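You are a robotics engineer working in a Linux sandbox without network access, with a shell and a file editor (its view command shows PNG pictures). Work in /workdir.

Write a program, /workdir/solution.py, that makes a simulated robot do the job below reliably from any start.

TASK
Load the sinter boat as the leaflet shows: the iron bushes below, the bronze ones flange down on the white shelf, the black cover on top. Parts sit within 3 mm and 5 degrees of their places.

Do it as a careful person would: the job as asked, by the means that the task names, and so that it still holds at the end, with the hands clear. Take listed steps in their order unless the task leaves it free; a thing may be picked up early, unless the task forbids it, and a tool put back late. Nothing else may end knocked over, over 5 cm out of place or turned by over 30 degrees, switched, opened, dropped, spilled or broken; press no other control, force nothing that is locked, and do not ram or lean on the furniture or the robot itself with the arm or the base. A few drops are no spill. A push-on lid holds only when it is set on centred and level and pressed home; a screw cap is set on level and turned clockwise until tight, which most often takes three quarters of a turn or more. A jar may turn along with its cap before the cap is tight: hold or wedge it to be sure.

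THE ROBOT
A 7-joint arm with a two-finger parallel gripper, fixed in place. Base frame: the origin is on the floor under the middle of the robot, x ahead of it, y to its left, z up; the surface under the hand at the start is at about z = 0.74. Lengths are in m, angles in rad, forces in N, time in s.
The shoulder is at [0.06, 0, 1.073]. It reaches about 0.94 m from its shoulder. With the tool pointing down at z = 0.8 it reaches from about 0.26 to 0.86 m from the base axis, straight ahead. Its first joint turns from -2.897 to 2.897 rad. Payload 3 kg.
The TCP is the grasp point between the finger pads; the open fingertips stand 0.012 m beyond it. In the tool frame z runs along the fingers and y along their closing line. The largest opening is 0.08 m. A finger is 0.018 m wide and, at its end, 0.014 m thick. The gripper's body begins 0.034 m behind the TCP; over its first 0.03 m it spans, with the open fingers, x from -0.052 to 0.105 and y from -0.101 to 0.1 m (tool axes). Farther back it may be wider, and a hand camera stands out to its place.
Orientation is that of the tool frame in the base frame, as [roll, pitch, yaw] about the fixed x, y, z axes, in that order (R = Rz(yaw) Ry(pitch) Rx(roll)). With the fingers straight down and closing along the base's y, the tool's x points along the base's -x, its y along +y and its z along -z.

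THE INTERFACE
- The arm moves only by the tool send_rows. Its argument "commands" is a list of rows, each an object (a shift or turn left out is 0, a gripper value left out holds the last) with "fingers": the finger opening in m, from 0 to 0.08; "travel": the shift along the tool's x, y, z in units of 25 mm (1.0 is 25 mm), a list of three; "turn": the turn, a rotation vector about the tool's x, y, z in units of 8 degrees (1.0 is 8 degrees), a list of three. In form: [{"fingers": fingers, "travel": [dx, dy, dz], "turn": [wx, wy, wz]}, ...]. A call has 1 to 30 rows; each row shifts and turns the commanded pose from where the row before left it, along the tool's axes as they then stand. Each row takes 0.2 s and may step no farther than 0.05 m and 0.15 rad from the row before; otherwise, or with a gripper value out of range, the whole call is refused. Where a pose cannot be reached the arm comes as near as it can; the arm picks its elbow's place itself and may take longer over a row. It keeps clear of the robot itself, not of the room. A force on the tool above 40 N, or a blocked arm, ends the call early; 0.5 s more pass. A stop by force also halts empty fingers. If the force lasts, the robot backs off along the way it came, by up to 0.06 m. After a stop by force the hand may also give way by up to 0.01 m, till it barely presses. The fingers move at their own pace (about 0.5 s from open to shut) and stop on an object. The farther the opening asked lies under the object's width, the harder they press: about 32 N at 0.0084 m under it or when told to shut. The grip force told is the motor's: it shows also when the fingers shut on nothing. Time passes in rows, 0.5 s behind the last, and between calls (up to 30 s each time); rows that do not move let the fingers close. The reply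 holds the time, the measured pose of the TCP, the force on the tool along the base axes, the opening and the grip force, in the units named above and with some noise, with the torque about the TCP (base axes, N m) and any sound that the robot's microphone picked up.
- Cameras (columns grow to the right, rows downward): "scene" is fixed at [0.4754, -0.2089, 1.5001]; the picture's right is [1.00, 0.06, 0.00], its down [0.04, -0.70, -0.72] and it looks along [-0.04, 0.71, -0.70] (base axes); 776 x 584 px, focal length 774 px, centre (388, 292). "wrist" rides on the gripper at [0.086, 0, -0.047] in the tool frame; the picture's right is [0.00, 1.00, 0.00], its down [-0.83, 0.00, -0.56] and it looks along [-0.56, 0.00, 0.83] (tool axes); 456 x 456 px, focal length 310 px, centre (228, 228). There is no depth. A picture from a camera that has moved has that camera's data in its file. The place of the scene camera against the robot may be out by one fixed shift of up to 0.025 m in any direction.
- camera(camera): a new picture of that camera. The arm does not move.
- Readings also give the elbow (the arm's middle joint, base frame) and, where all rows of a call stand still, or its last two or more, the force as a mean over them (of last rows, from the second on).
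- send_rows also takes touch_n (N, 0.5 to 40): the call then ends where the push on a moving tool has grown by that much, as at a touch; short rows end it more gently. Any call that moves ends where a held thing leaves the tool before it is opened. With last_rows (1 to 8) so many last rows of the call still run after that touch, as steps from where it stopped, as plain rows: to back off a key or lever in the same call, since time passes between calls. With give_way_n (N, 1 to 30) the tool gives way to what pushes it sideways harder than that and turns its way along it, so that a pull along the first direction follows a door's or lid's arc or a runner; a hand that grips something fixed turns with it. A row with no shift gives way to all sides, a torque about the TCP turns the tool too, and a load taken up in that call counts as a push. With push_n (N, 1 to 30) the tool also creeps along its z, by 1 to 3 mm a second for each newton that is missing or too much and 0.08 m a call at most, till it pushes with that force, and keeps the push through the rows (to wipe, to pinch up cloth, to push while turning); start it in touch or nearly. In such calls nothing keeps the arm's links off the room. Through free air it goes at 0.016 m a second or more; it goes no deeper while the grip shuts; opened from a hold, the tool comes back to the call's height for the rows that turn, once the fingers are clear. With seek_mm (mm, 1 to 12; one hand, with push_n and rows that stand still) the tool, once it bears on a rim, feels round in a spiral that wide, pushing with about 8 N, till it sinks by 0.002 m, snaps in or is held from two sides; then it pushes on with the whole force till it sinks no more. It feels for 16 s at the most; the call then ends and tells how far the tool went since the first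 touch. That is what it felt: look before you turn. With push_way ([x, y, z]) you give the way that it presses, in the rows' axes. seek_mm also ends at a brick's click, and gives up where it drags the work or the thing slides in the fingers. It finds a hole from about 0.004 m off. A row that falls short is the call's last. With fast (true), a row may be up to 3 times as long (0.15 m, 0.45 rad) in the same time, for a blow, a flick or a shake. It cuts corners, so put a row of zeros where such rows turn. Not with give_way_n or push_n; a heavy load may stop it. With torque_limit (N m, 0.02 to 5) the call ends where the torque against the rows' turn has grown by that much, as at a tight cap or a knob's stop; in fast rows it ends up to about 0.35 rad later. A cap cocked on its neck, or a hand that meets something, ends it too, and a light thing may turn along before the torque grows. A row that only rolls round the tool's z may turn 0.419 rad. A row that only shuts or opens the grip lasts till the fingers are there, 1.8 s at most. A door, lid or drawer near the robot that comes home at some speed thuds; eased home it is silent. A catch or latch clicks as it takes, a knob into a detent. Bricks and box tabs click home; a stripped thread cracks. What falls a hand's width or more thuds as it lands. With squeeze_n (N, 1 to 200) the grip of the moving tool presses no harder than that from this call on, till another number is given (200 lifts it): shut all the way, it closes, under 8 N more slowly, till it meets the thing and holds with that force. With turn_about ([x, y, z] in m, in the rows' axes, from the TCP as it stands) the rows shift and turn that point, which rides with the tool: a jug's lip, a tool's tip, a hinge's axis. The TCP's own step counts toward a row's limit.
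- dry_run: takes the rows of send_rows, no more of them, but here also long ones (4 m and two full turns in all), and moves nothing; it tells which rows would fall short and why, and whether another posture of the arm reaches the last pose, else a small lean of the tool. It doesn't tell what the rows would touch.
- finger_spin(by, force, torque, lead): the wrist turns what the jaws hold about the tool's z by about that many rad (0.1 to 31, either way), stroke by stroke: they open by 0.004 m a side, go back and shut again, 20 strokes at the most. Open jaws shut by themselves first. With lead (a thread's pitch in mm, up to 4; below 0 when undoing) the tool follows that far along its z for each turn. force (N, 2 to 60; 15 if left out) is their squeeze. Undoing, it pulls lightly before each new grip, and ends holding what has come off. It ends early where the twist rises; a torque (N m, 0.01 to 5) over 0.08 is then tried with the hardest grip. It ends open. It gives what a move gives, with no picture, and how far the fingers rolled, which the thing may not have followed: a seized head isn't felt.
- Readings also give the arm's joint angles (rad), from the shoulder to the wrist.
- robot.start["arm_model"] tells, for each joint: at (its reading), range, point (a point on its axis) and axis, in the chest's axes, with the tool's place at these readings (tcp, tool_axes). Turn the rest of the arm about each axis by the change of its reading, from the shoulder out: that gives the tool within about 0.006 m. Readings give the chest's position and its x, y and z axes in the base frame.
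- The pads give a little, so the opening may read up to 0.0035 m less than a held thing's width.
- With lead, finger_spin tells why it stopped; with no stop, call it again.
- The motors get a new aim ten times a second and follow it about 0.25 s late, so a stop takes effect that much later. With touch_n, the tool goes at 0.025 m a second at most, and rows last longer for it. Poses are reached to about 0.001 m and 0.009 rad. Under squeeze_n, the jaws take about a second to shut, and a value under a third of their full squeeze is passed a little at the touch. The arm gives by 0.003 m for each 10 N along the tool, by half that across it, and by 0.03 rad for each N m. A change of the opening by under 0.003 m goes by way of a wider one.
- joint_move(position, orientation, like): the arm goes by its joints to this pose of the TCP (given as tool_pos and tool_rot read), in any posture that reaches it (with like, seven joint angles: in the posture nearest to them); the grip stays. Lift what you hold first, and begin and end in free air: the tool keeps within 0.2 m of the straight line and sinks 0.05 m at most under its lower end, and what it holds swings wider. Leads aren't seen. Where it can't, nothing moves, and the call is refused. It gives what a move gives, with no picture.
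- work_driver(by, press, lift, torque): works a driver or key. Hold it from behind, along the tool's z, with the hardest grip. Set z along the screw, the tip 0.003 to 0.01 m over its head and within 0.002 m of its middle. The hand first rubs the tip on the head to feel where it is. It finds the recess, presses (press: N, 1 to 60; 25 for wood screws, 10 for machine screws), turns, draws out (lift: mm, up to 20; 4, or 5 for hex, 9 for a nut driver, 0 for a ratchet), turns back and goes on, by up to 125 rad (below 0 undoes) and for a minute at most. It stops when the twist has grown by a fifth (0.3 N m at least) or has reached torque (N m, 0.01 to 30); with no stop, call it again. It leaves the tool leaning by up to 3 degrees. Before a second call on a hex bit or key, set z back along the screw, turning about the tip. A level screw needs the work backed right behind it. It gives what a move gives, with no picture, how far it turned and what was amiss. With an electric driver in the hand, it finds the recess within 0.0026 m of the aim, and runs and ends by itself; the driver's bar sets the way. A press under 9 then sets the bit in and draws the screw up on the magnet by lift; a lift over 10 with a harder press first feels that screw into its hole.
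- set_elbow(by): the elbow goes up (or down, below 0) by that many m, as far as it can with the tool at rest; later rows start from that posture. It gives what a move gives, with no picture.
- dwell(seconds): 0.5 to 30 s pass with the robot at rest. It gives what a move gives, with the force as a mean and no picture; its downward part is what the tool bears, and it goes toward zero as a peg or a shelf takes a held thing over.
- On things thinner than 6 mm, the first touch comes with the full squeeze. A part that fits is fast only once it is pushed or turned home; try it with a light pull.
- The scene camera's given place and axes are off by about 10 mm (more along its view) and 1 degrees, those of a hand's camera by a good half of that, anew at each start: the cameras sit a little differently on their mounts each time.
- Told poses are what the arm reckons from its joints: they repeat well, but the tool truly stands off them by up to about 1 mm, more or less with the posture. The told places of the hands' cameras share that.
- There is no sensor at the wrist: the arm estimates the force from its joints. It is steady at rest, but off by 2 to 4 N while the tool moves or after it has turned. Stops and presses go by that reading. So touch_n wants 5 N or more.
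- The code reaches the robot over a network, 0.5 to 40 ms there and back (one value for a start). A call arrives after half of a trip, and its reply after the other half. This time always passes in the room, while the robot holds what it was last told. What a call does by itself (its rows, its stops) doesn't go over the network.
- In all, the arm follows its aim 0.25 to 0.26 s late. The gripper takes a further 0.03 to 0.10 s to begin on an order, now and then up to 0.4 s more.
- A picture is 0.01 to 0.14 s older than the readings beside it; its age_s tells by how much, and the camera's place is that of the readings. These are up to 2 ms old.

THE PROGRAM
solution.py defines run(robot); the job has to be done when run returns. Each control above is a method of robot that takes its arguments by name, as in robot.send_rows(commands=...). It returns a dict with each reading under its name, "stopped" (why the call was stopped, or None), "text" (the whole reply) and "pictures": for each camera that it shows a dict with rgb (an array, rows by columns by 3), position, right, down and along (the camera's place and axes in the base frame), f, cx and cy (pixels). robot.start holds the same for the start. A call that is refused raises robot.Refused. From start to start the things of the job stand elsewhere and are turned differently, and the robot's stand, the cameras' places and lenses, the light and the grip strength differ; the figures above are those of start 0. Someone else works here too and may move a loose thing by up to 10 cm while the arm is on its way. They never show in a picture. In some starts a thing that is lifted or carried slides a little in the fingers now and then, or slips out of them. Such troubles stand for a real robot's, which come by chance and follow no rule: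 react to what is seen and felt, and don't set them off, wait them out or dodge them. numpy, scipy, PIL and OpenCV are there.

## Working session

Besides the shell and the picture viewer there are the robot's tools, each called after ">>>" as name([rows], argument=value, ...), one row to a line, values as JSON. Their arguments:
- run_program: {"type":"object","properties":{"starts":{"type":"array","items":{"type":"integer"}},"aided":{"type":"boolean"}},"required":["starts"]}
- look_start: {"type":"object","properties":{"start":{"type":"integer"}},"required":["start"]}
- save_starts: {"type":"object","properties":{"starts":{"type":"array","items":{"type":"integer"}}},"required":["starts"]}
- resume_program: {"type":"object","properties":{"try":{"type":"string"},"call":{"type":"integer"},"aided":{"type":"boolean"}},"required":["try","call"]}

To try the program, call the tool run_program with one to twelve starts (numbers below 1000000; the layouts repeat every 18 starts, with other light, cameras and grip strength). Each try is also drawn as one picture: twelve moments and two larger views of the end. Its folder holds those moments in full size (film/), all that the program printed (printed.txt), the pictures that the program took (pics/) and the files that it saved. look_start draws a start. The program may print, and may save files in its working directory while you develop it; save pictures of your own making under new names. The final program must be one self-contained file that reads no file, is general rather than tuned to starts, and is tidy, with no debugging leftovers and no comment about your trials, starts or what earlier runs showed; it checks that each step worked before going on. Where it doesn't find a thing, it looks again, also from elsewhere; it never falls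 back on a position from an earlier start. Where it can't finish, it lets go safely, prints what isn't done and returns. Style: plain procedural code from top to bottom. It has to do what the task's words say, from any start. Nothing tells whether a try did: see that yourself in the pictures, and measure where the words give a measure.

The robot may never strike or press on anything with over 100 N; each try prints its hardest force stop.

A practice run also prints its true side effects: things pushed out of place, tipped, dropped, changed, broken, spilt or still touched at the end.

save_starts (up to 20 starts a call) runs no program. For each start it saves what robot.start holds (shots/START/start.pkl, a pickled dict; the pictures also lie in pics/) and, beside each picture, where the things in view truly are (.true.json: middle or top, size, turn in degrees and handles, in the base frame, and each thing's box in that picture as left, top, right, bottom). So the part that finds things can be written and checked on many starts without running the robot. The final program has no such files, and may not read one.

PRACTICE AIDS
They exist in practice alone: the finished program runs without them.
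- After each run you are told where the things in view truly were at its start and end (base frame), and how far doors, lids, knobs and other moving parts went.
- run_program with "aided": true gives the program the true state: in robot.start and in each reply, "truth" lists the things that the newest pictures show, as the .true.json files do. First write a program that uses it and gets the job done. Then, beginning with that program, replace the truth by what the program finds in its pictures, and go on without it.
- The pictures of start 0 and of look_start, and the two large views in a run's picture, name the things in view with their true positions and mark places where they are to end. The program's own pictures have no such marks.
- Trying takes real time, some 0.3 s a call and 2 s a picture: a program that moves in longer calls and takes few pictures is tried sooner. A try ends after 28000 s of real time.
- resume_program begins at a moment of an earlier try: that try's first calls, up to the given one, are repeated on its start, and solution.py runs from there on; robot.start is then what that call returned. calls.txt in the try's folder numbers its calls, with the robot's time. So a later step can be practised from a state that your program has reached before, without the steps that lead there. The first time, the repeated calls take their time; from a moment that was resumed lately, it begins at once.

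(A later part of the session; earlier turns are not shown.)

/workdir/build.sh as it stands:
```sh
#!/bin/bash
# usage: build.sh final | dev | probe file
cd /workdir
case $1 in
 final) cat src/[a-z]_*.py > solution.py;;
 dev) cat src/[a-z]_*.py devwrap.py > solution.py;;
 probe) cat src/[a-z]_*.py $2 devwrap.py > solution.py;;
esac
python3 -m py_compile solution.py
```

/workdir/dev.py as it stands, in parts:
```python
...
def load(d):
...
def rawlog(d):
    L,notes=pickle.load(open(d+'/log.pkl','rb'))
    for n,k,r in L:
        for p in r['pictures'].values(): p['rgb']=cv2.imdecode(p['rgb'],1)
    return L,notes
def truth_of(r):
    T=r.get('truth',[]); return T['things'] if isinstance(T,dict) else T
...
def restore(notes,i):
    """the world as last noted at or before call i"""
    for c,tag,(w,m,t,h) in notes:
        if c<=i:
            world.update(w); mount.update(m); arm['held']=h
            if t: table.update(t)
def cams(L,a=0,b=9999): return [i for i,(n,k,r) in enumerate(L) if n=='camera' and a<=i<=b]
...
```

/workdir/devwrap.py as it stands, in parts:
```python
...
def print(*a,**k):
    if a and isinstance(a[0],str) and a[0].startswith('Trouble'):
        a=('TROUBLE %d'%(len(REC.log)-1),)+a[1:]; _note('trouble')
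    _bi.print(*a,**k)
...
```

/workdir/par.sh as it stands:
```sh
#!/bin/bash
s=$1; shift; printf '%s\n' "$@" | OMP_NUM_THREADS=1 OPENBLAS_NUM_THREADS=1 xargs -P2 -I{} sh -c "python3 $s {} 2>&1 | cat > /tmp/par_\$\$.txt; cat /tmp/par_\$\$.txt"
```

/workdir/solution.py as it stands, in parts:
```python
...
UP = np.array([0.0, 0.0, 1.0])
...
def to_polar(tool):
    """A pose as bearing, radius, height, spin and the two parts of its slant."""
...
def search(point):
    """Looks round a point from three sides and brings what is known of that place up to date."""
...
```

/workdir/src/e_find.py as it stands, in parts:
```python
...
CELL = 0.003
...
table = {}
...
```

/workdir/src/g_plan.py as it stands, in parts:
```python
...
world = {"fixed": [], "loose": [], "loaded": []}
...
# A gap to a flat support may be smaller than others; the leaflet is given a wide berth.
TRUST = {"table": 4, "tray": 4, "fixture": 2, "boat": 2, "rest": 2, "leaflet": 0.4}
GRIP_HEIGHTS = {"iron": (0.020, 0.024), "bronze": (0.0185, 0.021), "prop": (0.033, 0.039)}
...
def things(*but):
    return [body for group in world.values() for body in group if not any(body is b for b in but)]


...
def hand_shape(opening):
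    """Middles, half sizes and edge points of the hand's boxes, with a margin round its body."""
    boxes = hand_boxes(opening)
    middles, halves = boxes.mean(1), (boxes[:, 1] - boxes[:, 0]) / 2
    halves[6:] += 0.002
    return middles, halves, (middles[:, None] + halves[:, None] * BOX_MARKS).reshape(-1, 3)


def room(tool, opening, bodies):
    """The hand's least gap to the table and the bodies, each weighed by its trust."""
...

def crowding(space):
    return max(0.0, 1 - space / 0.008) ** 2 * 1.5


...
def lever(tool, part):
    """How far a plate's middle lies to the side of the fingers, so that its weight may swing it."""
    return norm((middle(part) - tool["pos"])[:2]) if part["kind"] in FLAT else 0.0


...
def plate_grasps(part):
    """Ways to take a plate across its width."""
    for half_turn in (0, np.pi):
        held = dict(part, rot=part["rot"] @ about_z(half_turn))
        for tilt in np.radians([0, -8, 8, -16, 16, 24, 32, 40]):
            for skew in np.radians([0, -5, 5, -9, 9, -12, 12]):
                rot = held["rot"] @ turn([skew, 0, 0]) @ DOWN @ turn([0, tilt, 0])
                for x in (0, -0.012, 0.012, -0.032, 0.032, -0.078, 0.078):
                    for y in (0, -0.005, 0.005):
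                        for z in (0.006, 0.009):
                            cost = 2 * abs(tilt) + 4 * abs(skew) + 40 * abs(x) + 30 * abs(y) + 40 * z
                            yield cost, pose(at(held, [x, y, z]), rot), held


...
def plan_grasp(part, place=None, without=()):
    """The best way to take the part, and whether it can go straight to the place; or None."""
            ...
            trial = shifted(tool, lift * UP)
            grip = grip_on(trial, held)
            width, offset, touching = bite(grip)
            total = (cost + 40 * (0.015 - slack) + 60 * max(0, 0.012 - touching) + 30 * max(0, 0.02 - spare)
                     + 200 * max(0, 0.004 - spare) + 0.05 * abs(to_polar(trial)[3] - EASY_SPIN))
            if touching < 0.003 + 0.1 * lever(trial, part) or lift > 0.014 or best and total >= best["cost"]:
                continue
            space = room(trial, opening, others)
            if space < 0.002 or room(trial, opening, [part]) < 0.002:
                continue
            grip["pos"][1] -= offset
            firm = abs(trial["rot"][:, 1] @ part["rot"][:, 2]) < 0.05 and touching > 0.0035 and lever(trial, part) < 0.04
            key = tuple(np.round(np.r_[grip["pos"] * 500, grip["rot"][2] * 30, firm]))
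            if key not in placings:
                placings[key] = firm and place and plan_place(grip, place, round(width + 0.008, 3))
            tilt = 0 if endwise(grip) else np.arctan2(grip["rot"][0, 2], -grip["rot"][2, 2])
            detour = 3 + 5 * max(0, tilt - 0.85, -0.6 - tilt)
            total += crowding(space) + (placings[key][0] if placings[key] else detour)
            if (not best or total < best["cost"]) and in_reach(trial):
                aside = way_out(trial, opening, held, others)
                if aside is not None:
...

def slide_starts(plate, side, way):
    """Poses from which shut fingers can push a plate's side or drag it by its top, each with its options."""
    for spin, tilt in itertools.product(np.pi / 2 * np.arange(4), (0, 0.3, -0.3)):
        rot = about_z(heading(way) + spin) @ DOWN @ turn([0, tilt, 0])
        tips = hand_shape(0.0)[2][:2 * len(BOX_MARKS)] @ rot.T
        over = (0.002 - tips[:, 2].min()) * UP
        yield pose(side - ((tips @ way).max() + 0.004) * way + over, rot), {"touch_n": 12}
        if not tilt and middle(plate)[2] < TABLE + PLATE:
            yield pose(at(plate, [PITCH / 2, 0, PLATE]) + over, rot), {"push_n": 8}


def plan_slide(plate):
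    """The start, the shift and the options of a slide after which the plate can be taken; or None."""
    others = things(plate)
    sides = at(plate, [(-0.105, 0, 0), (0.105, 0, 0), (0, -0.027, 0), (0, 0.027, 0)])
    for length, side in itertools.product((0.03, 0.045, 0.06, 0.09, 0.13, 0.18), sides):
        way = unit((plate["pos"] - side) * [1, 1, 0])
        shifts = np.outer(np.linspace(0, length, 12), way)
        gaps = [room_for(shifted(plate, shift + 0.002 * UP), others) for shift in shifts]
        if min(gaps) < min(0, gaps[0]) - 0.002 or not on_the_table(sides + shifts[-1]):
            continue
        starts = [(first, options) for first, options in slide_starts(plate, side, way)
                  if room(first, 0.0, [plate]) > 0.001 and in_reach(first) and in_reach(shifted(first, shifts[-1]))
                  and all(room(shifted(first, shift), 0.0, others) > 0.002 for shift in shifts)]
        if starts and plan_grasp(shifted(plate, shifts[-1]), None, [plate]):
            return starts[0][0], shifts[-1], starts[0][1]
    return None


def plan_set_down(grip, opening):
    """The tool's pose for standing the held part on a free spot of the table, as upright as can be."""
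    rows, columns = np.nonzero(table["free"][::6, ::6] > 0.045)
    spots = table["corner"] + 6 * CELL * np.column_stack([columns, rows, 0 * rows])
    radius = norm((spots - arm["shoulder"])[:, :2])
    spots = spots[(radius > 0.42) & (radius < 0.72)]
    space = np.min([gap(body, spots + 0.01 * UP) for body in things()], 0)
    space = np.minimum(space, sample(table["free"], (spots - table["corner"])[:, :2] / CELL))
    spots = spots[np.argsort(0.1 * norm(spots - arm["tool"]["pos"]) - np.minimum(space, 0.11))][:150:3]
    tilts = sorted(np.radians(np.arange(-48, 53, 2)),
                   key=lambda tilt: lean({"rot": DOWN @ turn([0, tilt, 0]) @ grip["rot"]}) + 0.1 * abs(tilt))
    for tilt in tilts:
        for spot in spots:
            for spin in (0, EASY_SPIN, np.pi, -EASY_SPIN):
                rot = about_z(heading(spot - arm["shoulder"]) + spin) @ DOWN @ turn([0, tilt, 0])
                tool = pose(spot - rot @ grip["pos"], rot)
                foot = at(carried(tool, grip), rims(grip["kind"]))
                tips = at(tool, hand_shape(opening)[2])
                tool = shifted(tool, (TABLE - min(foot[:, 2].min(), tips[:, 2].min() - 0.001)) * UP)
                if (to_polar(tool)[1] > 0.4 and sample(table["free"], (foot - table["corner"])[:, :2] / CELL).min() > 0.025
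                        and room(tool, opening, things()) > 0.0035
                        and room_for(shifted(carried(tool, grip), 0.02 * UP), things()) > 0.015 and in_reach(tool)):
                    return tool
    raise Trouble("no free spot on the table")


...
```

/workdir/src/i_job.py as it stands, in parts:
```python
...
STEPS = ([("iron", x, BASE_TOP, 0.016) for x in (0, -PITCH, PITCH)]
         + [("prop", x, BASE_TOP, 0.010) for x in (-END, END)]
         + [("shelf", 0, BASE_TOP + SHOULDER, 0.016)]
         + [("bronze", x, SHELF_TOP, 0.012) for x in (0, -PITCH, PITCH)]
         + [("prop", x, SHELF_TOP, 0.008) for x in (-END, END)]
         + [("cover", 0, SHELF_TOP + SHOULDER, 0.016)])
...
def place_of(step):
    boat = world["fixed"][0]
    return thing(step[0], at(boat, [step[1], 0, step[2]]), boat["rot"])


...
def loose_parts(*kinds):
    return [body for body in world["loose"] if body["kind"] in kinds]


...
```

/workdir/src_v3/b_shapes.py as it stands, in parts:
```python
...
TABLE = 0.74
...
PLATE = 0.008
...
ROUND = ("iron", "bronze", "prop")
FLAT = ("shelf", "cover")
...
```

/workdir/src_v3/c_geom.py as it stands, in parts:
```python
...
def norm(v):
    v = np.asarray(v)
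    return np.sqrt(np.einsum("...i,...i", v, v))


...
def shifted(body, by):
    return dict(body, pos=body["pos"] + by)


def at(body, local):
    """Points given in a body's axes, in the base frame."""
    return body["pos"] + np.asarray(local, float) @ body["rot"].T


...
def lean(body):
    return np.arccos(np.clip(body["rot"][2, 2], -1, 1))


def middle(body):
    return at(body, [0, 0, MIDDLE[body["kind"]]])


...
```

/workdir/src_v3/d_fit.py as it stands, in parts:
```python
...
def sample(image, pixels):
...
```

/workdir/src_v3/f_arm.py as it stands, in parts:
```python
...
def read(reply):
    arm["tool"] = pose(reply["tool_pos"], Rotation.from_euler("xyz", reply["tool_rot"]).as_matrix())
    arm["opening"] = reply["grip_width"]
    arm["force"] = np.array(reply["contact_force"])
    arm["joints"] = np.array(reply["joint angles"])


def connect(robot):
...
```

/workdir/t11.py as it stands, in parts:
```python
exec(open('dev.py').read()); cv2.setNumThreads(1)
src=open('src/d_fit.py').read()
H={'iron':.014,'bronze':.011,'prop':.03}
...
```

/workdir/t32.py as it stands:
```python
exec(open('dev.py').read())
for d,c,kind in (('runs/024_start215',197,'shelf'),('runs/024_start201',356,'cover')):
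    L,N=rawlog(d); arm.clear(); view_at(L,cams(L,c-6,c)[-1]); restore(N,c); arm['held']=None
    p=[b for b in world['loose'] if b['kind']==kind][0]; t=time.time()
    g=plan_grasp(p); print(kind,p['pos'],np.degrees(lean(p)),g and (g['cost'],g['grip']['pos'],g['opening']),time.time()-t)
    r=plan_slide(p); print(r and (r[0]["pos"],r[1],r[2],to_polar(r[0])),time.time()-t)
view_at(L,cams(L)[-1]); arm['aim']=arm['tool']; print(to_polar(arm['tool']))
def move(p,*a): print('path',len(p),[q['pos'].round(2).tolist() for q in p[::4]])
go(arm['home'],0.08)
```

```bash
cd /workdir && python3 - <<'E'
def sub(p,a,b):
    s=open(p).read(); assert s.count(a)==1,(p,a,s.count(a)); open(p,'w').write(s.replace(a,b))
g='src/g_plan.py'
sub(g,'"boat": 2, "rest": 2,','"boat": 2, "rest": 3,')
sub(g,'''            if space < 0.002 or room(trial, opening, [part]) < 0.002:''','''            if space < (0.002 if part["kind"] in ROUND else 0.001) or room(trial, opening, [part]) < 0.002:''')
sub(g,'''def crowding(space):
    return max(0.0, 1 - space / 0.008) ** 2 * 1.5''','''def crowding(space):
    return 1.5 * max(0.0, 1 - space / 0.008) ** 2 + 6 * (space < 0.002)''')
sub(g,'''                    for y in (0, -0.005, 0.005):
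''','''                    for y in (0, -0.005, 0.005, -0.008, 0.008):
''')
sub(g,'''        if starts and plan_grasp(shifted(plate, shifts[-1]), None, [plate]):
''','''        grasp = starts and plan_grasp(shifted(plate, shifts[-1]), None, [plate])
        if grasp and grasp["cost"] < 10:
''')
sub(g,'def slide_starts(plate, side, way):','def slide_starts(plate, side, way, length):')
sub(g,'slide_starts(plate, side, way)\n','slide_starts(plate, side, way, length)\n')
sub(g,'if not tilt and middle(plate)[2] < TABLE + PLATE:','if not tilt and (middle(plate)[2] < TABLE + PLATE or lean(plate) < 0.05 and length < 0.04):')
E
cat > t37.py <<'E'
# plate grasps under measuring noise
exec(open('dev.py').read())
import copy
rng=np.random.default_rng(0); d=sys.argv[1]
L,N=pickle.load(open(d+'/log.pkl','rb')); p=L[0][2]['pictures']['wrist']; p['rgb']=cv2.imdecode(p['rgb'],1)
class R: start=L[0][2]
connect(R)
for kind in FLAT:
    out=[]
    for k in range(6):
        restore(copy.deepcopy(N[:1]),N[0][0])
        world['loose']=[b for b in world['loose'] if b['kind'] not in (('iron',) if kind=='shelf' else ('shelf','prop','bronze'))]
        for b in things():
            if b['kind'] in ('leaflet','rest')+FLAT: b['pos']=b['pos']+rng.normal(0,1,3)*[.0012,.0012,.0004]
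        part=loose_parts(kind)[0]; g=plan_grasp(part,place_of([s for s in STEPS if s[0]==kind][0]))
        out.append('%.1f/%d'%(g['cost'],1000*lever(g['tool'],part)) if g else 'NONE'+('+slide' if plan_slide(part) else ''))
    if any(o[0]=='N' or float(o.split('/')[0])>3 for o in out): print(int(d.split('start')[1])%18,kind,*out)
E
time ./par.sh t37.py $(cat /tmp/dirs) 2>&1 | sort -n | head -20
```

```text
2 cover 7.8/78 7.8/78 7.8/78 7.8/78 7.8/78 8.2/78
7 shelf 4.6/6 4.6/0 4.6/0 4.3/0 4.6/6 4.6/0
11 shelf 4.8/0 5.0/6 4.8/0 4.8/0 4.8/0 4.9/6
15 shelf 7.0/78 2.6/32 2.4/32 4.5/0 2.3/32 3.4/32
16 cover 7.7/78 4.5/32 4.5/32 8.1/78 14.2/78 7.9/78
real	1m32.177s
user	2m53.942s
sys	0m2.244s
```

```bash
cd /workdir && ./build.sh final && python3 - <<'E'
import ast,re
s=open('solution.py').read(); t=ast.parse(s)
top={n.name for n in t.body if isinstance(n,(ast.FunctionDef,ast.ClassDef))}|{x.id for n in t.body if isinstance(n,ast.Assign) for x in n.targets if isinstance(x,ast.Name)}
used={n.id for n in ast.walk(t) if isinstance(n,ast.Name) and isinstance(n.ctx,ast.Load)}
print('unused',top-used)
funcs={n.name for n in t.body if isinstance(n,ast.FunctionDef)}
for f in t.body:
    if isinstance(f,ast.FunctionDef):
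        st={n.id for n in ast.walk(f) if isinstance(n,ast.Name) and isinstance(n.ctx,ast.Store)}|{a.arg for n in ast.walk(f) if isinstance(n,ast.arguments) for a in n.args}
        ld={n.id for n in ast.walk(f) if isinstance(n,ast.Name) and isinstance(n.ctx,ast.Load)}
        if st&top: print('shadow',f.name,st&top)
        if st-ld-{'_'}: print('idle',f.name,st-ld-{'_'})
for i,l in enumerate(s.splitlines(),1):
    if len(l)>120: print(i,len(l),l.strip()[:60])
print(len(s.splitlines()),[l for l in s.splitlines() if re.search(r'open\(|truth|pickle|print\(',l)])
E
```

```text
unused {'run'}
shadow hidden_by {'rise'}
shadow fit {'move'}
shadow stencil {'outside'}
shadow plausible {'room'}
shadow room_for {'load'}
shadow way_out {'rise'}
shadow go {'load'}
1177 121 firm = abs(trial["rot"][:, 1] @ part["rot"][:, 2]) < 0.05 an
1241 123 if (to_polar(tool)[1] > 0.4 and sample(table["free"], (foot 
1887 ['        print("The arm keeps its posture:", refusal)', '            print("Trouble:", trouble)', '            print("Trouble:", trouble)', '        print("The hand stays where it is:", trouble)', '        print("Giving up:", reason)', '        print("Not done:", ", ".join(step[0] for step in steps_left()))', '        print("Done: all twelve parts were seen at their places.")']
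```

```bash
cd /workdir && python3 - <<'E'
import re
def sub(p,a,b):
    s=open(p).read(); assert s.count(a)==1,(p,a,s.count(a)); open(p,'w').write(s.replace(a,b))
def rename(p,func,a,b):
    s=open(p).read(); i=s.index('def %s('%func); m=re.search(r'\n\n\n',s[i:]); j=i+m.start() if m else len(s)
    body=s[i:j]; parts=re.split(r'(""".*?""")',body,flags=re.S)
    body=''.join(x if x.startswith('"""') else re.sub(r'\b%s\b'%a,b,x) for x in parts)
    open(p,'w').write(s[:i]+body+s[j:])
rename('src/c_geom.py','hidden_by','rise','climb'); rename('src/d_fit.py','fit','move','change'); rename('src/e_find.py','stencil','outside','beyond')
rename('src/e_find.py','plausible','room','needed'); rename('src/g_plan.py','room_for','load','part'); rename('src/g_plan.py','way_out','rise','lift'); rename('src/g_plan.py','go','load','part')
rename('src/g_plan.py','way_out','rises','lifts'); rename('src/g_plan.py','go','rises','lifts')
g='src/g_plan.py'
sub(g,'''            firm = abs(trial["rot"][:, 1] @ part["rot"][:, 2]) < 0.05 and touching > 0.0035 and lever(trial, part) < 0.04
''','''            square = abs(trial["rot"][:, 1] @ part["rot"][:, 2]) < 0.05
            firm = square and touching > 0.0035 and lever(trial, part) < 0.04
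''')
sub(g,'''                if (to_polar(tool)[1] > 0.4 and sample(table["free"], (foot - table["corner"])[:, :2] / CELL).min() > 0.025
                        and room(tool, opening, things()) > 0.0035
''','''                if (to_polar(tool)[1] > 0.4 and free_table(foot).min() > 0.025
                        and room(tool, opening, things()) > 0.0035
''')
sub(g,'''    space = np.minimum(space, sample(table["free"], (spots - table["corner"])[:, :2] / CELL))
''','''    space = np.minimum(space, free_table(spots))
''')
sub(g,'def plan_set_down(grip, opening):','''def free_table(points):
    """How far round each point the table was seen to be bare."""
    return sample(table["free"], (points - table["corner"])[:, :2] / CELL)


def plan_set_down(grip, opening):''')
sub(g,'''                tips = at(tool, hand_shape(opening)[2])
                tool = shifted(tool, (TABLE - min(foot[:, 2].min(), tips[:, 2].min() - 0.001)) * UP)''','''                hand = at(tool, hand_shape(opening)[2])
                tool = shifted(tool, (TABLE - min(foot[:, 2].min(), hand[:, 2].min() - 0.001)) * UP)''')
E
./build.sh final && awk 'length>120' solution.py | wc -l && python3 t32.py | cut -c1-160 && rm -rf src_v4 && cp -r src src_v4 && md5sum solution.py
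```

```text
0
shelf [ 0.7151 -0.3846  0.7536] 0.19271581129439092 None 7.076254844665527
(array([ 0.7078, -0.3627,  0.7756]), array([-0.0094,  0.0285, -0.    ]), {'push_n': 8}, array([-0.5105,  0.7424,  0.7756,  2.401 ,  0.    ,  0.    ])) 21.310718
cover [0.7555 0.0471 0.74  ] 0.0006634464002824094 None 4.879571437835693
(array([0.7568, 0.0701, 0.762 ]), array([ 0.03  , -0.0017,  0.    ]), {'push_n': 8}, array([0.1004, 0.7002, 0.762 , 2.9848, 0.    , 0.    ])) 24.220465421676636
[0.0665 0.7221 0.8791 3.1406 0.0038 0.248 ]
path 38 [[0.78, 0.05, 0.9], [0.76, 0.05, 0.96], [0.66, 0.04, 1.06], [0.64, -0.04, 1.06], [0.6, -0.12, 1.06], [0.56, -0.19, 1.06], [0.51, -0.25, 1.06], [0.45, -0
9550bac6acb68305d80d8f3c833eab7c  solution.py
```

```bash
cd /workdir && python3 - <<'E'
def sub(p,a,b):
    s=open(p).read(); assert s.count(a)==1,(p,a,s.count(a)); open(p,'w').write(s.replace(a,b))
g='src/g_plan.py'
sub(g,'def slide_starts(plate, side, way, length):','def slide_starts(plate, side, way):')
sub(g,'slide_starts(plate, side, way, length)\n','slide_starts(plate, side, way)\n')
sub(g,'if not tilt and (middle(plate)[2] < TABLE + PLATE or lean(plate) < 0.05 and length < 0.04):','if not tilt and middle(plate)[2] < TABLE + PLATE:')
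E
./build.sh final && python3 t32.py | cut -c1-130 | sed -n '2p;4p' && rm -rf src_v4 && cp -r src src_v4 && md5sum solution.py && python3 -c "print([(n,n%18) for n in range(3000,3012)])"
```

```text
(array([ 0.6778, -0.2721,  0.7675]), array([ 0.0189, -0.057 ,  0.    ]), {'touch_n': 12}, array([-0.4149,  0.675 ,  0.7675, -0.836
(array([0.7568, 0.0701, 0.762 ]), array([ 0.03  , -0.0017,  0.    ]), {'push_n': 8}, array([0.1004, 0.7002, 0.762 , 2.9848, 0.    
a9bd6ef6e2d1acefeb2203bf7366190d  solution.py
[(3000, 12), (3001, 13), (3002, 14), (3003, 15), (3004, 16), (3005, 17), (3006, 0), (3007, 1), (3008, 2), (3009, 3), (3010, 4), (3011, 5)]
```

>>> run_program(starts=[3000,3001,3002,3003,3004,3005,3006,3007,3008])

```text
start 3000: the program ran to its end; ended at 511 s after 252 calls; force stops 0; side effects: none; picture: runs/032_start3000/film.png
truly, at the start (base frame, m): long iron bush middle [0.787, 0.091, 0.754], turned -10.0 degrees; flanged bronze bush middle [0.752, -0.095, 0.751], turned -93.0 degrees; long iron bush middle [0.837, 0.002, 0.754], turned 40.0 degrees; flanged bronze bush middle [0.725, 0.356, 0.757], turned 160.0 degrees; long iron bush middle [0.835, 0.213, 0.754], turned -134.0 degrees; flanged bronze bush middle [0.46, 0.259, 0.751], turned -144.0 degrees; ceramic prop middle [0.534, -0.082, 0.77], turned -107.0 degrees; ceramic prop middle [0.833, -0.221, 0.77], turned -17.0 degrees; ceramic prop middle [0.503, -0.288, 0.77], turned 108.0 degrees; ceramic prop middle [0.583, -0.363, 0.77], turned -172.0 degrees; ceramic shelf middle [0.674, -0.295, 0.764], turned -90.0 degrees; graphite cover middle [0.764, -0.296, 0.758], turned -90.0 degrees; sinter boat base middle [0.65, -0.035, 0.76], turned -90.0 degrees; bush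 carrier tray middle [0.685, 0.245, 0.743], turned 0.0 degrees
truly, at the end (base frame, m): long iron bush middle [0.651, -0.035, 0.774], turned 43.0 degrees; flanged bronze bush middle [0.651, 0.009, 0.823], turned -161.0 degrees; long iron bush middle [0.65, -0.082, 0.774], turned 131.0 degrees; flanged bronze bush middle [0.651, -0.083, 0.823], turned 134.0 degrees; long iron bush middle [0.651, 0.011, 0.774], turned 136.0 degrees; flanged bronze bush middle [0.651, -0.037, 0.823], turned -161.0 degrees; ceramic prop middle [0.651, 0.052, 0.79], turned -97.0 degrees; ceramic prop middle [0.651, -0.124, 0.842], turned 75.0 degrees; ceramic prop middle [0.651, 0.052, 0.842], turned 142.0 degrees; ceramic prop middle [0.651, -0.123, 0.79], turned -151.0 degrees; ceramic shelf middle [0.651, -0.036, 0.814], turned -90.0 degrees; graphite cover middle [0.652, -0.035, 0.86], turned -90.0 degrees; sinter boat base middle [0.65, -0.035, 0.76], turned -90.0 degrees; bush carrier tray middle [0.685, 0.245, 0.743], turned 0.0 degrees
Trouble: a move stopped: stopped in row 19: the held thing left the tool; the commanded pose is now the measured one
Done: all twelve parts were seen at their places.

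start 3001: the program ran to its end; ended at 999 s after 429 calls; force stops 1, the hardest at 40 N; side effects: none; picture: runs/032_start3001/film.png
truly, at the start (base frame, m): long iron bush middle [0.82, -0.042, 0.754], turned -137.0 degrees; flanged bronze bush middle [0.675, 0.335, 0.757], turned 86.0 degrees; long iron bush middle [0.473, 0.117, 0.754], turned -158.0 degrees; flanged bronze bush middle [0.85, 0.406, 0.751], turned 46.0 degrees; long iron bush middle [0.8, 0.077, 0.754], turned -131.0 degrees; flanged bronze bush middle [0.503, 0.176, 0.751], turned -106.0 degrees; ceramic prop middle [0.528, 0.017, 0.77], turned 112.0 degrees; ceramic prop middle [0.55, -0.197, 0.77], turned -5.0 degrees; ceramic prop middle [0.605, -0.212, 0.77], turned -62.0 degrees; ceramic prop middle [0.478, 0.011, 0.77], turned 142.0 degrees; ceramic shelf middle [0.561, -0.38, 0.75], turned 123.0 degrees; graphite cover middle [0.797, -0.216, 0.758], turned -90.0 degrees; sinter boat base middle [0.65, 0.015, 0.76], turned -90.0 degrees; bush carrier tray middle [0.699, 0.312, 0.743], turned -3.0 degrees
truly, at the end (base frame, m): long iron bush middle [0.651, -0.031, 0.774], turned -45.0 degrees; flanged bronze bush middle [0.65, 0.061, 0.823], turned 15.0 degrees; long iron bush middle [0.65, 0.015, 0.774], turned -173.0 degrees; flanged bronze bush middle [0.65, -0.03, 0.823], turned -71.0 degrees; long iron bush middle [0.65, 0.061, 0.774], turned -62.0 degrees; flanged bronze bush middle [0.65, 0.015, 0.823], turned -134.0 degrees; ceramic prop middle [0.65, -0.072, 0.79], turned 155.0 degrees; ceramic prop middle [0.65, -0.073, 0.842], turned -74.0 degrees; ceramic prop middle [0.65, 0.103, 0.79], turned -11.0 degrees; ceramic prop middle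 [0.651, 0.103, 0.842], turned 146.0 degrees; ceramic shelf middle [0.65, 0.015, 0.814], turned 90.0 degrees; graphite cover middle [0.651, 0.015, 0.86], turned -90.0 degrees; sinter boat base middle [0.65, 0.015, 0.76], turned -90.0 degrees; bush carrier tray middle [0.699, 0.312, 0.743], turned -3.0 degrees
Trouble: the fingers did not shut on the bronze
Trouble: the fingers did not shut on the bronze
Trouble: a move stopped: stopped in row 8: the held thing left the tool; the commanded pose is now the measured one
Trouble: a move stopped: stopped in row 8: the held thing left the tool; the commanded pose is now the measured one
Trouble: the cover does not sit at its place
Giving up: no prop was found
Not done: prop, prop, shelf

start 3002: the program ran to its end; ended at 537 s after 264 calls; force stops 0; side effects: none; picture: runs/032_start3002/film.png
truly, at the start (base frame, m): long iron bush middle [0.461, 0.433, 0.754], turned 171.0 degrees; flanged bronze bush middle [0.463, 0.127, 0.751], turned -1.0 degrees; long iron bush middle [0.804, 0.396, 0.76], turned 113.0 degrees; flanged bronze bush middle [0.781, -0.015, 0.751], turned -24.0 degrees; long iron bush middle [0.716, 0.36, 0.76], turned -74.0 degrees; flanged bronze bush middle [0.833, 0.249, 0.751], turned 151.0 degrees; ceramic prop middle [0.495, -0.331, 0.77], turned 71.0 degrees; ceramic prop middle [0.532, 0.095, 0.77], turned 151.0 degrees; ceramic prop middle [0.806, -0.119, 0.77], turned 125.0 degrees; ceramic prop middle [0.537, -0.062, 0.77], turned 102.0 degrees; ceramic shelf middle [0.614, -0.268, 0.764], turned -70.0 degrees; graphite cover middle [0.698, -0.237, 0.758], turned -70.0 degrees
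truly, at the end (base frame, m): long iron bush middle [0.651, 0.065, 0.774], turned 116.0 degrees; flanged bronze bush middle [0.65, 0.065, 0.823], turned -18.0 degrees; long iron bush middle [0.65, 0.019, 0.774], turned 11.0 degrees; flanged bronze bush middle [0.65, 0.111, 0.823], turned -68.0 degrees; long iron bush middle [0.65, 0.11, 0.774], turned -103.0 degrees; flanged bronze bush middle [0.651, 0.019, 0.823], turned -137.0 degrees; ceramic prop middle [0.651, 0.153, 0.842], turned 108.0 degrees; ceramic prop middle [0.651, -0.023, 0.79], turned 140.0 degrees; ceramic prop middle [0.651, -0.023, 0.842], turned 169.0 degrees; ceramic prop middle [0.651, 0.153, 0.79], turned 109.0 degrees; ceramic shelf middle [0.65, 0.065, 0.814], turned -90.0 degrees; graphite cover middle [0.65, 0.065, 0.86], turned -90.0 degrees
Trouble: the iron is not where it was
Trouble: a move stopped: stopped in row 8: the held thing left the tool; the commanded pose is now the measured one
Done: all twelve parts were seen at their places.

start 3003: the program ran to its end; ended at 671 s after 283 calls; force stops 0; side effects: none; picture: runs/032_start3003/film.png
truly, at the start (base frame, m): long iron bush middle [0.373, 0.15, 0.754], turned -5.0 degrees; flanged bronze bush middle [0.572, 0.233, 0.757], turned 147.0 degrees; long iron bush middle [0.566, 0.412, 0.754], turned 139.0 degrees; flanged bronze bush middle [0.8, 0.249, 0.751], turned 9.0 degrees; long iron bush middle [0.691, 0.221, 0.76], turned 109.0 degrees; flanged bronze bush middle [0.719, -0.032, 0.751], turned 31.0 degrees; ceramic prop middle [0.481, -0.393, 0.77], turned -90.0 degrees; ceramic prop middle [0.656, -0.218, 0.77], turned 169.0 degrees; ceramic prop middle [0.52, -0.415, 0.77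], turned -177.0 degrees; ceramic prop middle [0.907, -0.288, 0.77], turned 50.0 degrees; ceramic shelf middle [0.49, -0.007, 0.75], turned -92.0 degrees; graphite cover middle [0.728, -0.318, 0.758], turned -89.0 degrees; sinter boat base middle [0.6, -0.035, 0.76], turned -90.0 degrees; bush carrier tray middle [0.631, 0.239, 0.743], turned -2.0 degrees
truly, at the end (base frame, m): long iron bush middle [0.601, -0.081, 0.774], turned -31.0 degrees; flanged bronze bush middle [0.601, -0.035, 0.823], turned 123.0 degrees; long iron bush middle [0.6, 0.012, 0.774], turned 101.0 degrees; flanged bronze bush middle [0.601, -0.08, 0.823], turned 110.0 degrees; long iron bush middle [0.6, -0.034, 0.774], turned 89.0 degrees; flanged bronze bush middle [0.601, 0.012, 0.823], turned -27.0 degrees; ceramic prop middle [0.6, -0.122, 0.79], turned -16.0 degrees; ceramic prop middle [0.6, 0.053, 0.79], turned -171.0 degrees; ceramic prop middle [0.601, 0.053, 0.842], turned -135.0 degrees; ceramic prop middle [0.601, -0.122, 0.842], turned -34.0 degrees; ceramic shelf middle [0.601, -0.035, 0.814], turned -90.0 degrees; graphite cover middle [0.601, -0.035, 0.86], turned -90.0 degrees; sinter boat base middle [0.6, -0.035, 0.76], turned -90.0 degrees; bush carrier tray middle [0.631, 0.239, 0.743], turned -2.0 degrees
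Trouble: a move stopped: stopped in row 8: the held thing left the tool; the commanded pose is now the measured one
Done: all twelve parts were seen at their places.

start 3004: the program ran to its end; ended at 557 s after 271 calls; force stops 0; side effects: none; picture: runs/032_start3004/film.png
truly, at the start (base frame, m): long iron bush middle [0.601, 0.356, 0.754], turned 67.0 degrees; flanged bronze bush middle [0.789, 0.006, 0.751], turned 113.0 degrees; long iron bush middle [0.569, -0.133, 0.754], turned 165.0 degrees; flanged bronze bush middle [0.764, 0.201, 0.757], turned -147.0 degrees; long iron bush middle [0.665, 0.098, 0.76], turned -16.0 degrees; flanged bronze bush middle [0.644, 0.199, 0.757], turned 45.0 degrees; ceramic prop middle [0.537, -0.185, 0.77], turned 44.0 degrees; ceramic prop middle [0.457, -0.159, 0.77], turned 76.0 degrees; ceramic prop middle [0.459, -0.389, 0.77], turned 161.0 degrees; ceramic prop middle [0.729, -0.5, 0.77], turned 180.0 degrees; ceramic shelf middle [0.725, -0.345, 0.764], turned -84.0 degrees; graphite cover middle [0.814, -0.336, 0.758], turned -84.0 degrees; bush carrier tray middle [0.685, 0.195, 0.743], turned 0.0 degrees
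truly, at the end (base frame, m): long iron bush middle [0.65, -0.086, 0.774], turned 27.0 degrees; flanged bronze bush middle [0.65, -0.131, 0.823], turned 67.0 degrees; long iron bush middle [0.651, -0.132, 0.774], turned -150.0 degrees; flanged bronze bush middle [0.65, -0.04, 0.823], turned -164.0 degrees; long iron bush middle [0.65, -0.04, 0.774], turned -25.0 degrees; flanged bronze bush middle [0.65, -0.086, 0.823], turned 26.0 degrees; ceramic prop middle [0.65, 0.003, 0.79], turned 96.0 degrees; ceramic prop middle [0.65, -0.174, 0.79], turned 98.0 degrees; ceramic prop middle [0.65, 0.003, 0.842], turned -155.0 degrees; ceramic prop middle [0.65, -0.173, 0.842], turned -54.0 degrees; ceramic shelf middle [0.651, -0.086, 0.814], turned -90.0 degrees; graphite cover middle [0.65, -0.084, 0.86], turned -90.0 degrees; bush carrier tray middle [0.685, 0.195, 0.743], turned 0.0 degrees
Trouble: the iron is not where it was
Done: all twelve parts were seen at their places.

start 3005: the program ran to its end; ended at 660 s after 316 calls; force stops 0; side effects: none; picture: runs/032_start3005/film.png
truly, at the start (base frame, m): long iron bush middle [0.849, -0.071, 0.754], turned -159.0 degrees; flanged bronze bush middle [0.616, 0.116, 0.751], turned -145.0 degrees; long iron bush middle [0.85, 0.061, 0.754], turned 173.0 degrees; flanged bronze bush middle [0.864, 0.124, 0.757], turned -150.0 degrees; long iron bush middle [0.636, 0.35, 0.754], turned 156.0 degrees; flanged bronze bush middle [0.697, 0.219, 0.755], turned -119.0 degrees; ceramic prop middle [0.524, -0.463, 0.77], turned -94.0 degrees; ceramic prop middle [0.568, -0.081, 0.77], turned -93.0 degrees; ceramic prop middle [0.636, -0.243, 0.77], turned -48.0 degrees; ceramic prop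 middle [0.829, -0.133, 0.77], turned -4.0 degrees; ceramic shelf middle [0.692, -0.44, 0.764], turned -70.0 degrees; graphite cover middle [0.771, -0.384, 0.758], turned -70.0 degrees
truly, at the end (base frame, m): long iron bush middle [0.701, -0.131, 0.774], turned -109.0 degrees; flanged bronze bush middle [0.701, -0.087, 0.823], turned -157.0 degrees; long iron bush middle [0.701, -0.039, 0.774], turned 124.0 degrees; flanged bronze bush middle [0.701, -0.133, 0.823], turned -88.0 degrees; long iron bush middle [0.701, -0.085, 0.774], turned 125.0 degrees; flanged bronze bush middle [0.701, -0.041, 0.823], turned -130.0 degrees; ceramic prop middle [0.701, -0.173, 0.842], turned -50.0 degrees; ceramic prop middle [0.701, 0.002, 0.79], turned -84.0 degrees; ceramic prop middle [0.701, 0.003, 0.842], turned -37.0 degrees; ceramic prop middle [0.701, -0.174, 0.79], turned 20.0 degrees; ceramic shelf middle [0.701, -0.086, 0.814], turned -90.0 degrees; graphite cover middle [0.701, -0.085, 0.86], turned -90.0 degrees
Trouble: a move stopped: stopped in row 15: the held thing left the tool; the commanded pose is now the measured one
Trouble: a move stopped: stopped in row 8: the held thing left the tool; the commanded pose is now the measured one
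Trouble: a move stopped: stopped in row 8: the held thing left the tool; the commanded pose is now the measured one
Trouble: a move stopped: stopped in row 10: the held thing left the tool; the commanded pose is now the measured one
Done: all twelve parts were seen at their places.

start 3006: the program ran to its end; ended at 922 s after 434 calls; force stops 0; side effects: none; picture: runs/032_start3006/film.png
truly, at the start (base frame, m): long iron bush middle [0.301, 0.507, 0.754], turned 37.0 degrees; flanged bronze bush middle [0.245, 0.765, 0.757], turned -21.0 degrees; long iron bush middle [0.136, 0.719, 0.754], turned -171.0 degrees; flanged bronze bush middle [0.32, 0.807, 0.757], turned -138.0 degrees; long iron bush middle [0.043, 0.746, 0.754], turned -136.0 degrees; flanged bronze bush middle [0.229, 0.832, 0.757], turned 62.0 degrees; ceramic prop middle [0.439, 0.681, 0.77], turned 99.0 degrees; ceramic prop middle [0.638, 0.206, 0.77], turned -131.0 degrees; ceramic prop middle [0.777, 0.225, 0.77], turned -113.0 degrees; ceramic prop middle [0.365, 0.456, 0.77], turned 94.0 degrees; ceramic shelf middle [0.569, 0.616, 0.75], turned -19.0 degrees; graphite cover middle [0.687, 0.376, 0.758], turned -48.0 degrees
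truly, at the end (base frame, m): long iron bush middle [0.449, 0.542, 0.774], turned 18.0 degrees; flanged bronze bush middle [0.45, 0.541, 0.823], turned -53.0 degrees; long iron bush middle [0.416, 0.575, 0.774], turned 150.0 degrees; flanged bronze bush middle [0.416, 0.574, 0.823], turned 171.0 degrees; long iron bush middle [0.481, 0.51, 0.774], turned 179.0 degrees; flanged bronze bush middle [0.483, 0.508, 0.823], turned -3.0 degrees; ceramic prop middle [0.512, 0.479, 0.79], turned 54.0 degrees; ceramic prop middle [0.387, 0.604, 0.842], turned -105.0 degrees; ceramic prop middle [0.512, 0.48, 0.842], turned -85.0 degrees; ceramic prop middle [0.387, 0.603, 0.79], turned 83.0 degrees; ceramic shelf middle [0.449, 0.541, 0.814], turned -45.0 degrees; graphite cover middle [0.45, 0.542, 0.86], turned -45.0 degrees
Trouble: the bronze does not sit at its place
Trouble: the fingers did not shut on the bronze
Trouble: the fingers did not shut on the bronze
Trouble: the fingers did not shut on the bronze
Trouble: the fingers did not shut on the bronze
Trouble: the fingers did not shut on the bronze
Trouble: the fingers did not shut on the bronze
Trouble: a move stopped: stopped in row 11: the held thing left the tool; the commanded pose is now the measured one
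Trouble: a move stopped: stopped in row 8: the held thing left the tool; the commanded pose is now the measured one
Done: all twelve parts were seen at their places.

start 3007: the program ran to its end; ended at 599 s after 268 calls; force stops 0; side effects: none; picture: runs/032_start3007/film.png
truly, at the start (base frame, m): long iron bush middle [0.739, 0.222, 0.76], turned -149.0 degrees; flanged bronze bush middle [0.785, 0.353, 0.754], turned 26.0 degrees; long iron bush middle [0.844, 0.401, 0.754], turned -24.0 degrees; flanged bronze bush middle [0.766, 0.048, 0.751], turned -87.0 degrees; long iron bush middle [0.45, 0.239, 0.754], turned 33.0 degrees; flanged bronze bush middle [0.65, 0.202, 0.757], turned 51.0 degrees; ceramic prop middle [0.493, 0.114, 0.77], turned -160.0 degrees; ceramic prop middle [0.518, 0.068, 0.77], turned -145.0 degrees; ceramic prop middle [0.491, -0.097, 0.77], turned 144.0 degrees; ceramic prop middle [0.557, -0.262, 0.77], turned -154.0 degrees; ceramic shelf middle [0.694, -0.389, 0.76], turned 91.0 degrees; graphite cover middle [0.758, -0.276, 0.758], turned -81.0 degrees; bush carrier tray middle [0.685, 0.295, 0.743], turned 0.0 degrees
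truly, at the end (base frame, m): long iron bush middle [0.651, 0.062, 0.774], turned -167.0 degrees; flanged bronze bush middle [0.652, -0.031, 0.823], turned -65.0 degrees; long iron bush middle [0.651, -0.031, 0.774], turned -140.0 degrees; flanged bronze bush middle [0.651, 0.06, 0.823], turned -151.0 degrees; long iron bush middle [0.651, 0.015, 0.774], turned 1.0 degrees; flanged bronze bush middle [0.652, 0.014, 0.823], turned 2.0 degrees; ceramic prop middle [0.651, -0.073, 0.79], turned -175.0 degrees; ceramic prop middle [0.651, 0.103, 0.79], turned -153.0 degrees; ceramic prop middle [0.651, -0.073, 0.842], turned 157.0 degrees; ceramic prop middle [0.651, 0.102, 0.842], turned -126.0 degrees; ceramic shelf middle [0.652, 0.015, 0.814], turned 90.0 degrees; graphite cover middle [0.652, 0.014, 0.86], turned -90.0 degrees; bush carrier tray middle [0.685, 0.295, 0.743], turned 0.0 degrees
Trouble: the iron is not where it was
Done: all twelve parts were seen at their places.

start 3008: the program ran to its end; ended at 678 s after 289 calls; force stops 0; side effects: none; picture: runs/032_start3008/film.png
truly, at the start (base frame, m): long iron bush middle [0.237, 0.747, 0.76], turned -70.0 degrees; flanged bronze bush middle [0.461, 0.54, 0.751], turned -5.0 degrees; long iron bush middle [0.527, 0.611, 0.754], turned -114.0 degrees; flanged bronze bush middle [0.282, 0.711, 0.757], turned -2.0 degrees; long iron bush middle [0.371, 0.328, 0.754], turned 34.0 degrees; flanged bronze bush middle [0.645, 0.562, 0.751], turned -76.0 degrees; ceramic prop middle [0.601, 0.271, 0.77], turned 67.0 degrees; ceramic prop middle [0.815, 0.127, 0.77], turned -111.0 degrees; ceramic prop middle [0.643, 0.297, 0.77], turned 56.0 degrees; ceramic prop middle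 [0.451, 0.335, 0.77], turned 114.0 degrees; ceramic shelf middle [0.73, 0.062, 0.75], turned 126.0 degrees; graphite cover middle [0.838, 0.338, 0.758], turned -50.0 degrees; sinter boat base middle [0.555, 0.435, 0.76], turned -45.0 degrees; plate rest middle [0.803, 0.309, 0.747], turned -50.0 degrees
truly, at the end (base frame, m): long iron bush middle [0.556, 0.434, 0.774], turned -102.0 degrees; flanged bronze bush middle [0.524, 0.469, 0.823], turned 17.0 degrees; long iron bush middle [0.588, 0.403, 0.774], turned -121.0 degrees; flanged bronze bush middle [0.557, 0.436, 0.823], turned -29.0 degrees; long iron bush middle [0.523, 0.468, 0.774], turned -106.0 degrees; flanged bronze bush middle [0.589, 0.403, 0.823], turned -134.0 degrees; ceramic prop middle [0.618, 0.373, 0.79], turned 130.0 degrees; ceramic prop middle [0.619, 0.373, 0.842], turned -76.0 degrees; ceramic prop middle [0.495, 0.498, 0.842], turned 119.0 degrees; ceramic prop middle [0.494, 0.497, 0.79], turned 120.0 degrees; ceramic shelf middle [0.557, 0.436, 0.814], turned 135.0 degrees; graphite cover middle [0.558, 0.436, 0.86], turned -45.0 degrees; sinter boat base middle [0.556, 0.435, 0.76], turned -45.0 degrees; plate rest middle [0.794, 0.316, 0.747], turned -44.0 degrees
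Trouble: a move stopped: stopped in row 17: the held thing left the tool; the commanded pose is now the measured one
Done: all twelve parts were seen at their places.
```

```bash
cd /workdir; ls runs/032_start3001 runs/032_start3001/pics | head -12; sed -n '1,3p' runs/032_start3001/calls.txt | cut -c1-200; ./build.sh dev
```

```text
runs/032_start3001:
calls.txt
film
film.png
pics
printed.txt
solution.py

runs/032_start3001/pics:
000_scene.json
000_scene.png
000_wrist.json
1 6.1 s send_rows
2 6.1 s camera
3 8.6 s send_rows
```

>>> run_program(starts=[3001,3006], aided=true)

```text
start 3001: the program ran to its end; ended at 875 s after 371 calls; force stops 0; side effects: none; picture: runs/033_start3001/film.png
truly, at the start (base frame, m): long iron bush middle [0.82, -0.042, 0.754], turned -137.0 degrees; flanged bronze bush middle [0.675, 0.335, 0.757], turned 86.0 degrees; long iron bush middle [0.473, 0.117, 0.754], turned -158.0 degrees; flanged bronze bush middle [0.85, 0.406, 0.751], turned 46.0 degrees; long iron bush middle [0.8, 0.077, 0.754], turned -131.0 degrees; flanged bronze bush middle [0.503, 0.176, 0.751], turned -106.0 degrees; ceramic prop middle [0.528, 0.017, 0.77], turned 112.0 degrees; ceramic prop middle [0.55, -0.197, 0.77], turned -5.0 degrees; ceramic prop middle [0.605, -0.212, 0.77], turned -62.0 degrees; ceramic prop middle [0.478, 0.011, 0.77], turned 142.0 degrees; ceramic shelf middle [0.561, -0.38, 0.75], turned 123.0 degrees; graphite cover middle [0.797, -0.216, 0.758], turned -90.0 degrees; sinter boat base middle [0.65, 0.015, 0.76], turned -90.0 degrees; bush carrier tray middle [0.699, 0.312, 0.743], turned -3.0 degrees
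truly, at the end (base frame, m): long iron bush middle [0.65, -0.031, 0.774], turned -45.0 degrees; flanged bronze bush middle [0.651, 0.061, 0.823], turned 55.0 degrees; long iron bush middle [0.65, 0.015, 0.774], turned -173.0 degrees; flanged bronze bush middle [0.651, -0.03, 0.823], turned -74.0 degrees; long iron bush middle [0.651, 0.061, 0.774], turned -62.0 degrees; flanged bronze bush middle [0.65, 0.015, 0.823], turned -128.0 degrees; ceramic prop middle [0.651, 0.103, 0.79], turned 155.0 degrees; ceramic prop middle [0.65, 0.103, 0.842], turned 16.0 degrees; ceramic prop middle [0.65, -0.073, 0.79], turned -11.0 degrees; ceramic prop middle [0.65, -0.073, 0.842], turned 140.0 degrees; ceramic shelf middle [0.65, 0.016, 0.814], turned 90.0 degrees; graphite cover middle [0.651, 0.015, 0.86], turned -90.0 degrees; sinter boat base middle [0.65, 0.015, 0.76], turned -90.0 degrees; bush carrier tray middle [0.699, 0.312, 0.743], turned -3.0 degrees
TROUBLE 241 the cover does not sit at its place
Giving up: no prop was found
Not done: prop, prop, shelf
clock 875 real 895 cpu 355 calls 372

start 3006: the program ran to its end; ended at 1389 s after 690 calls; force stops 0; side effects: none; picture: runs/033_start3006/film.png
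truly, at the start (base frame, m): long iron bush middle [0.301, 0.507, 0.754], turned 37.0 degrees; flanged bronze bush middle [0.245, 0.765, 0.757], turned -21.0 degrees; long iron bush middle [0.136, 0.719, 0.754], turned -171.0 degrees; flanged bronze bush middle [0.32, 0.807, 0.757], turned -138.0 degrees; long iron bush middle [0.043, 0.746, 0.754], turned -136.0 degrees; flanged bronze bush middle [0.229, 0.832, 0.757], turned 62.0 degrees; ceramic prop middle [0.439, 0.681, 0.77], turned 99.0 degrees; ceramic prop middle [0.638, 0.206, 0.77], turned -131.0 degrees; ceramic prop middle [0.777, 0.225, 0.77], turned -113.0 degrees; ceramic prop middle [0.365, 0.456, 0.77], turned 94.0 degrees; ceramic shelf middle [0.569, 0.616, 0.75], turned -19.0 degrees; graphite cover middle [0.687, 0.376, 0.758], turned -48.0 degrees
truly, at the end (base frame, m): long iron bush middle [0.45, 0.542, 0.774], turned 17.0 degrees; flanged bronze bush middle [0.448, 0.542, 0.823], turned -149.0 degrees; long iron bush middle [0.417, 0.574, 0.774], turned 150.0 degrees; flanged bronze bush middle [0.37, 0.988, 0.751], turned -87.0 degrees; long iron bush middle [0.482, 0.508, 0.774], turned -109.0 degrees; flanged bronze bush middle [0.416, 0.575, 0.823], turned -60.0 degrees; ceramic prop middle [0.439, 0.681, 0.77], turned 99.0 degrees; ceramic prop middle [0.511, 0.479, 0.79], turned -106.0 degrees; ceramic prop middle [0.777, 0.225, 0.77], turned -113.0 degrees; ceramic prop middle [0.387, 0.604, 0.79], turned 82.0 degrees; ceramic shelf middle [0.449, 0.542, 0.814], turned -45.0 degrees; graphite cover middle [0.687, 0.376, 0.758], turned -48.0 degrees
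ingers did not shut on the bronze
TROUBLE 186 the fingers did not shut on the bronze
TROUBLE 201 the fingers did not shut on the bronze
TROUBLE 216 the fingers did not shut on the bronze
TROUBLE 231 the fingers did not shut on the bronze
TROUBLE 262 the fingers did not shut on the bronze
TROUBLE 310 the fingers did not shut on the bronze
TROUBLE 359 the fingers did not shut on the bronze
TROUBLE 406 the fingers did not shut on the bronze
TROUBLE 457 the fingers did not shut on the bronze
TROUBLE 506 the fingers did not shut on the bronze
TROUBLE 553 the fingers did not shut on the bronze
Giving up: no bronze was found
Not done: bronze, prop, prop, cover
clock 1390 real 1073 cpu 246 calls 691
```

```bash
cd /workdir && cut -c1-150 runs/033_start3001/out.txt | sed -n '1p;/cover (/,+9p'; echo; cut -c1-150 runs/033_start3006/out.txt | grep -v "seat\|missing \[\]" | sed -n '1p;/shelf (/,+14p'; python3 - <<'E'
exec(open('dev.py').read())
L,N=rawlog('runs/033_start3006')
for i,(n,k,r) in enumerate(L[:235]):
    if i>135 and n=='send_rows' and len(k['commands'])==2 and k['commands'][0].get('fingers')==0: print(i,r['tool_pos'],np.round(r['tool_rot'],2),r['grip_width'],[(t['centre'],t['tilt']) for t in truth_of(L[cams(L,0,i)[-1]][2]) if 'bronze' in t['name'] and norm(np.array(t['centre'])-r['tool_pos'])<0.05])
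E
```

```text
   closer #43 bronze [0.851, 0.406, 0.749] 0.46>0.70
#231 t477 cover (0.797 -0.217 0.754) lean 0 s0.80 | cost 1.3 spin 1.9 tilt -7 open 69/53.6
   seat [ 0.959 -0.358 -0.211] calls 3
   seen [ 0.631 -0.23   0.041] 3.4 0.66
TROUBLE 241 the cover does not sit at its place
   closer #254 prop [0.646, -0.065, 0.822] 0.25>0.00
   missing ['shelf', 'prop']
   missing ['shelf', 'prop']
   closer #292 prop [0.65, -0.074, 0.838] 0.54>0.63
   seen [ 0.715 -0.038  0.865] 1.9 0.64
   seen [ 1.26  -0.211 -0.153] 0.9 0.63

#38 t70 found le0.74 sh0.78 co0.88 tr0.81 re0.82 pr0.80 pr0.76 pr0.73 pr0.71 br0.72 br0.65 br0.66 ir0.66 ir0.67 ir0.64 mount [2.9 3.1 9.6]
#141 t297 shelf (0.570 0.617 0.740) lean 0 s0.76 | cost 1.2 spin 1.9 tilt 0 open 80/54.4
   grip [-1.245 -0.025  0.684] 1.4
   seen [-0.028 -1.712 -0.377] 0.1 0.74
TROUBLE 171 the fingers did not shut on the bronze
TROUBLE 186 the fingers did not shut on the bronze
TROUBLE 201 the fingers did not shut on the bronze
TROUBLE 216 the fingers did not shut on the bronze
TROUBLE 231 the fingers did not shut on the bronze
#247 t505 bronze (0.245 0.769 0.745) lean 0 s0.81 | cost 0.5 spin 3.1 tilt 0 open 35/18.9
   seen [-0.876  1.495 -0.002] 0.0 0.72
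TROUBLE 262 the fingers did not shut on the bronze
   missing ['bronze']
   missing ['bronze']
TROUBLE 310 the fingers did not shut on the bronze
   missing ['bronze']
141 [0.5677, 0.6098, 0.7539] [-3.14  0.   -0.32] 0.0544 []
171 [0.2445, 0.7663, 0.7634] [ 3.14  0.   -0.23] 0.03 [([0.245, 0.765, 0.757], 0)]
186 [0.2434, 0.7666, 0.7629] [3.14 0.   0.29] 0.03 [([0.245, 0.766, 0.757], 0)]
201 [0.2437, 0.7686, 0.7632] [ 3.14 -0.   -0.76] 0.03 [([0.244, 0.766, 0.757], 0)]
216 [0.245, 0.7685, 0.7633] [ 3.14  0.   -1.28] 0.03 [([0.245, 0.767, 0.757], 0)]
231 [0.2439, 0.7674, 0.7629] [3.14 0.   0.81] 0.03 [([0.245, 0.767, 0.757], 0)]
```

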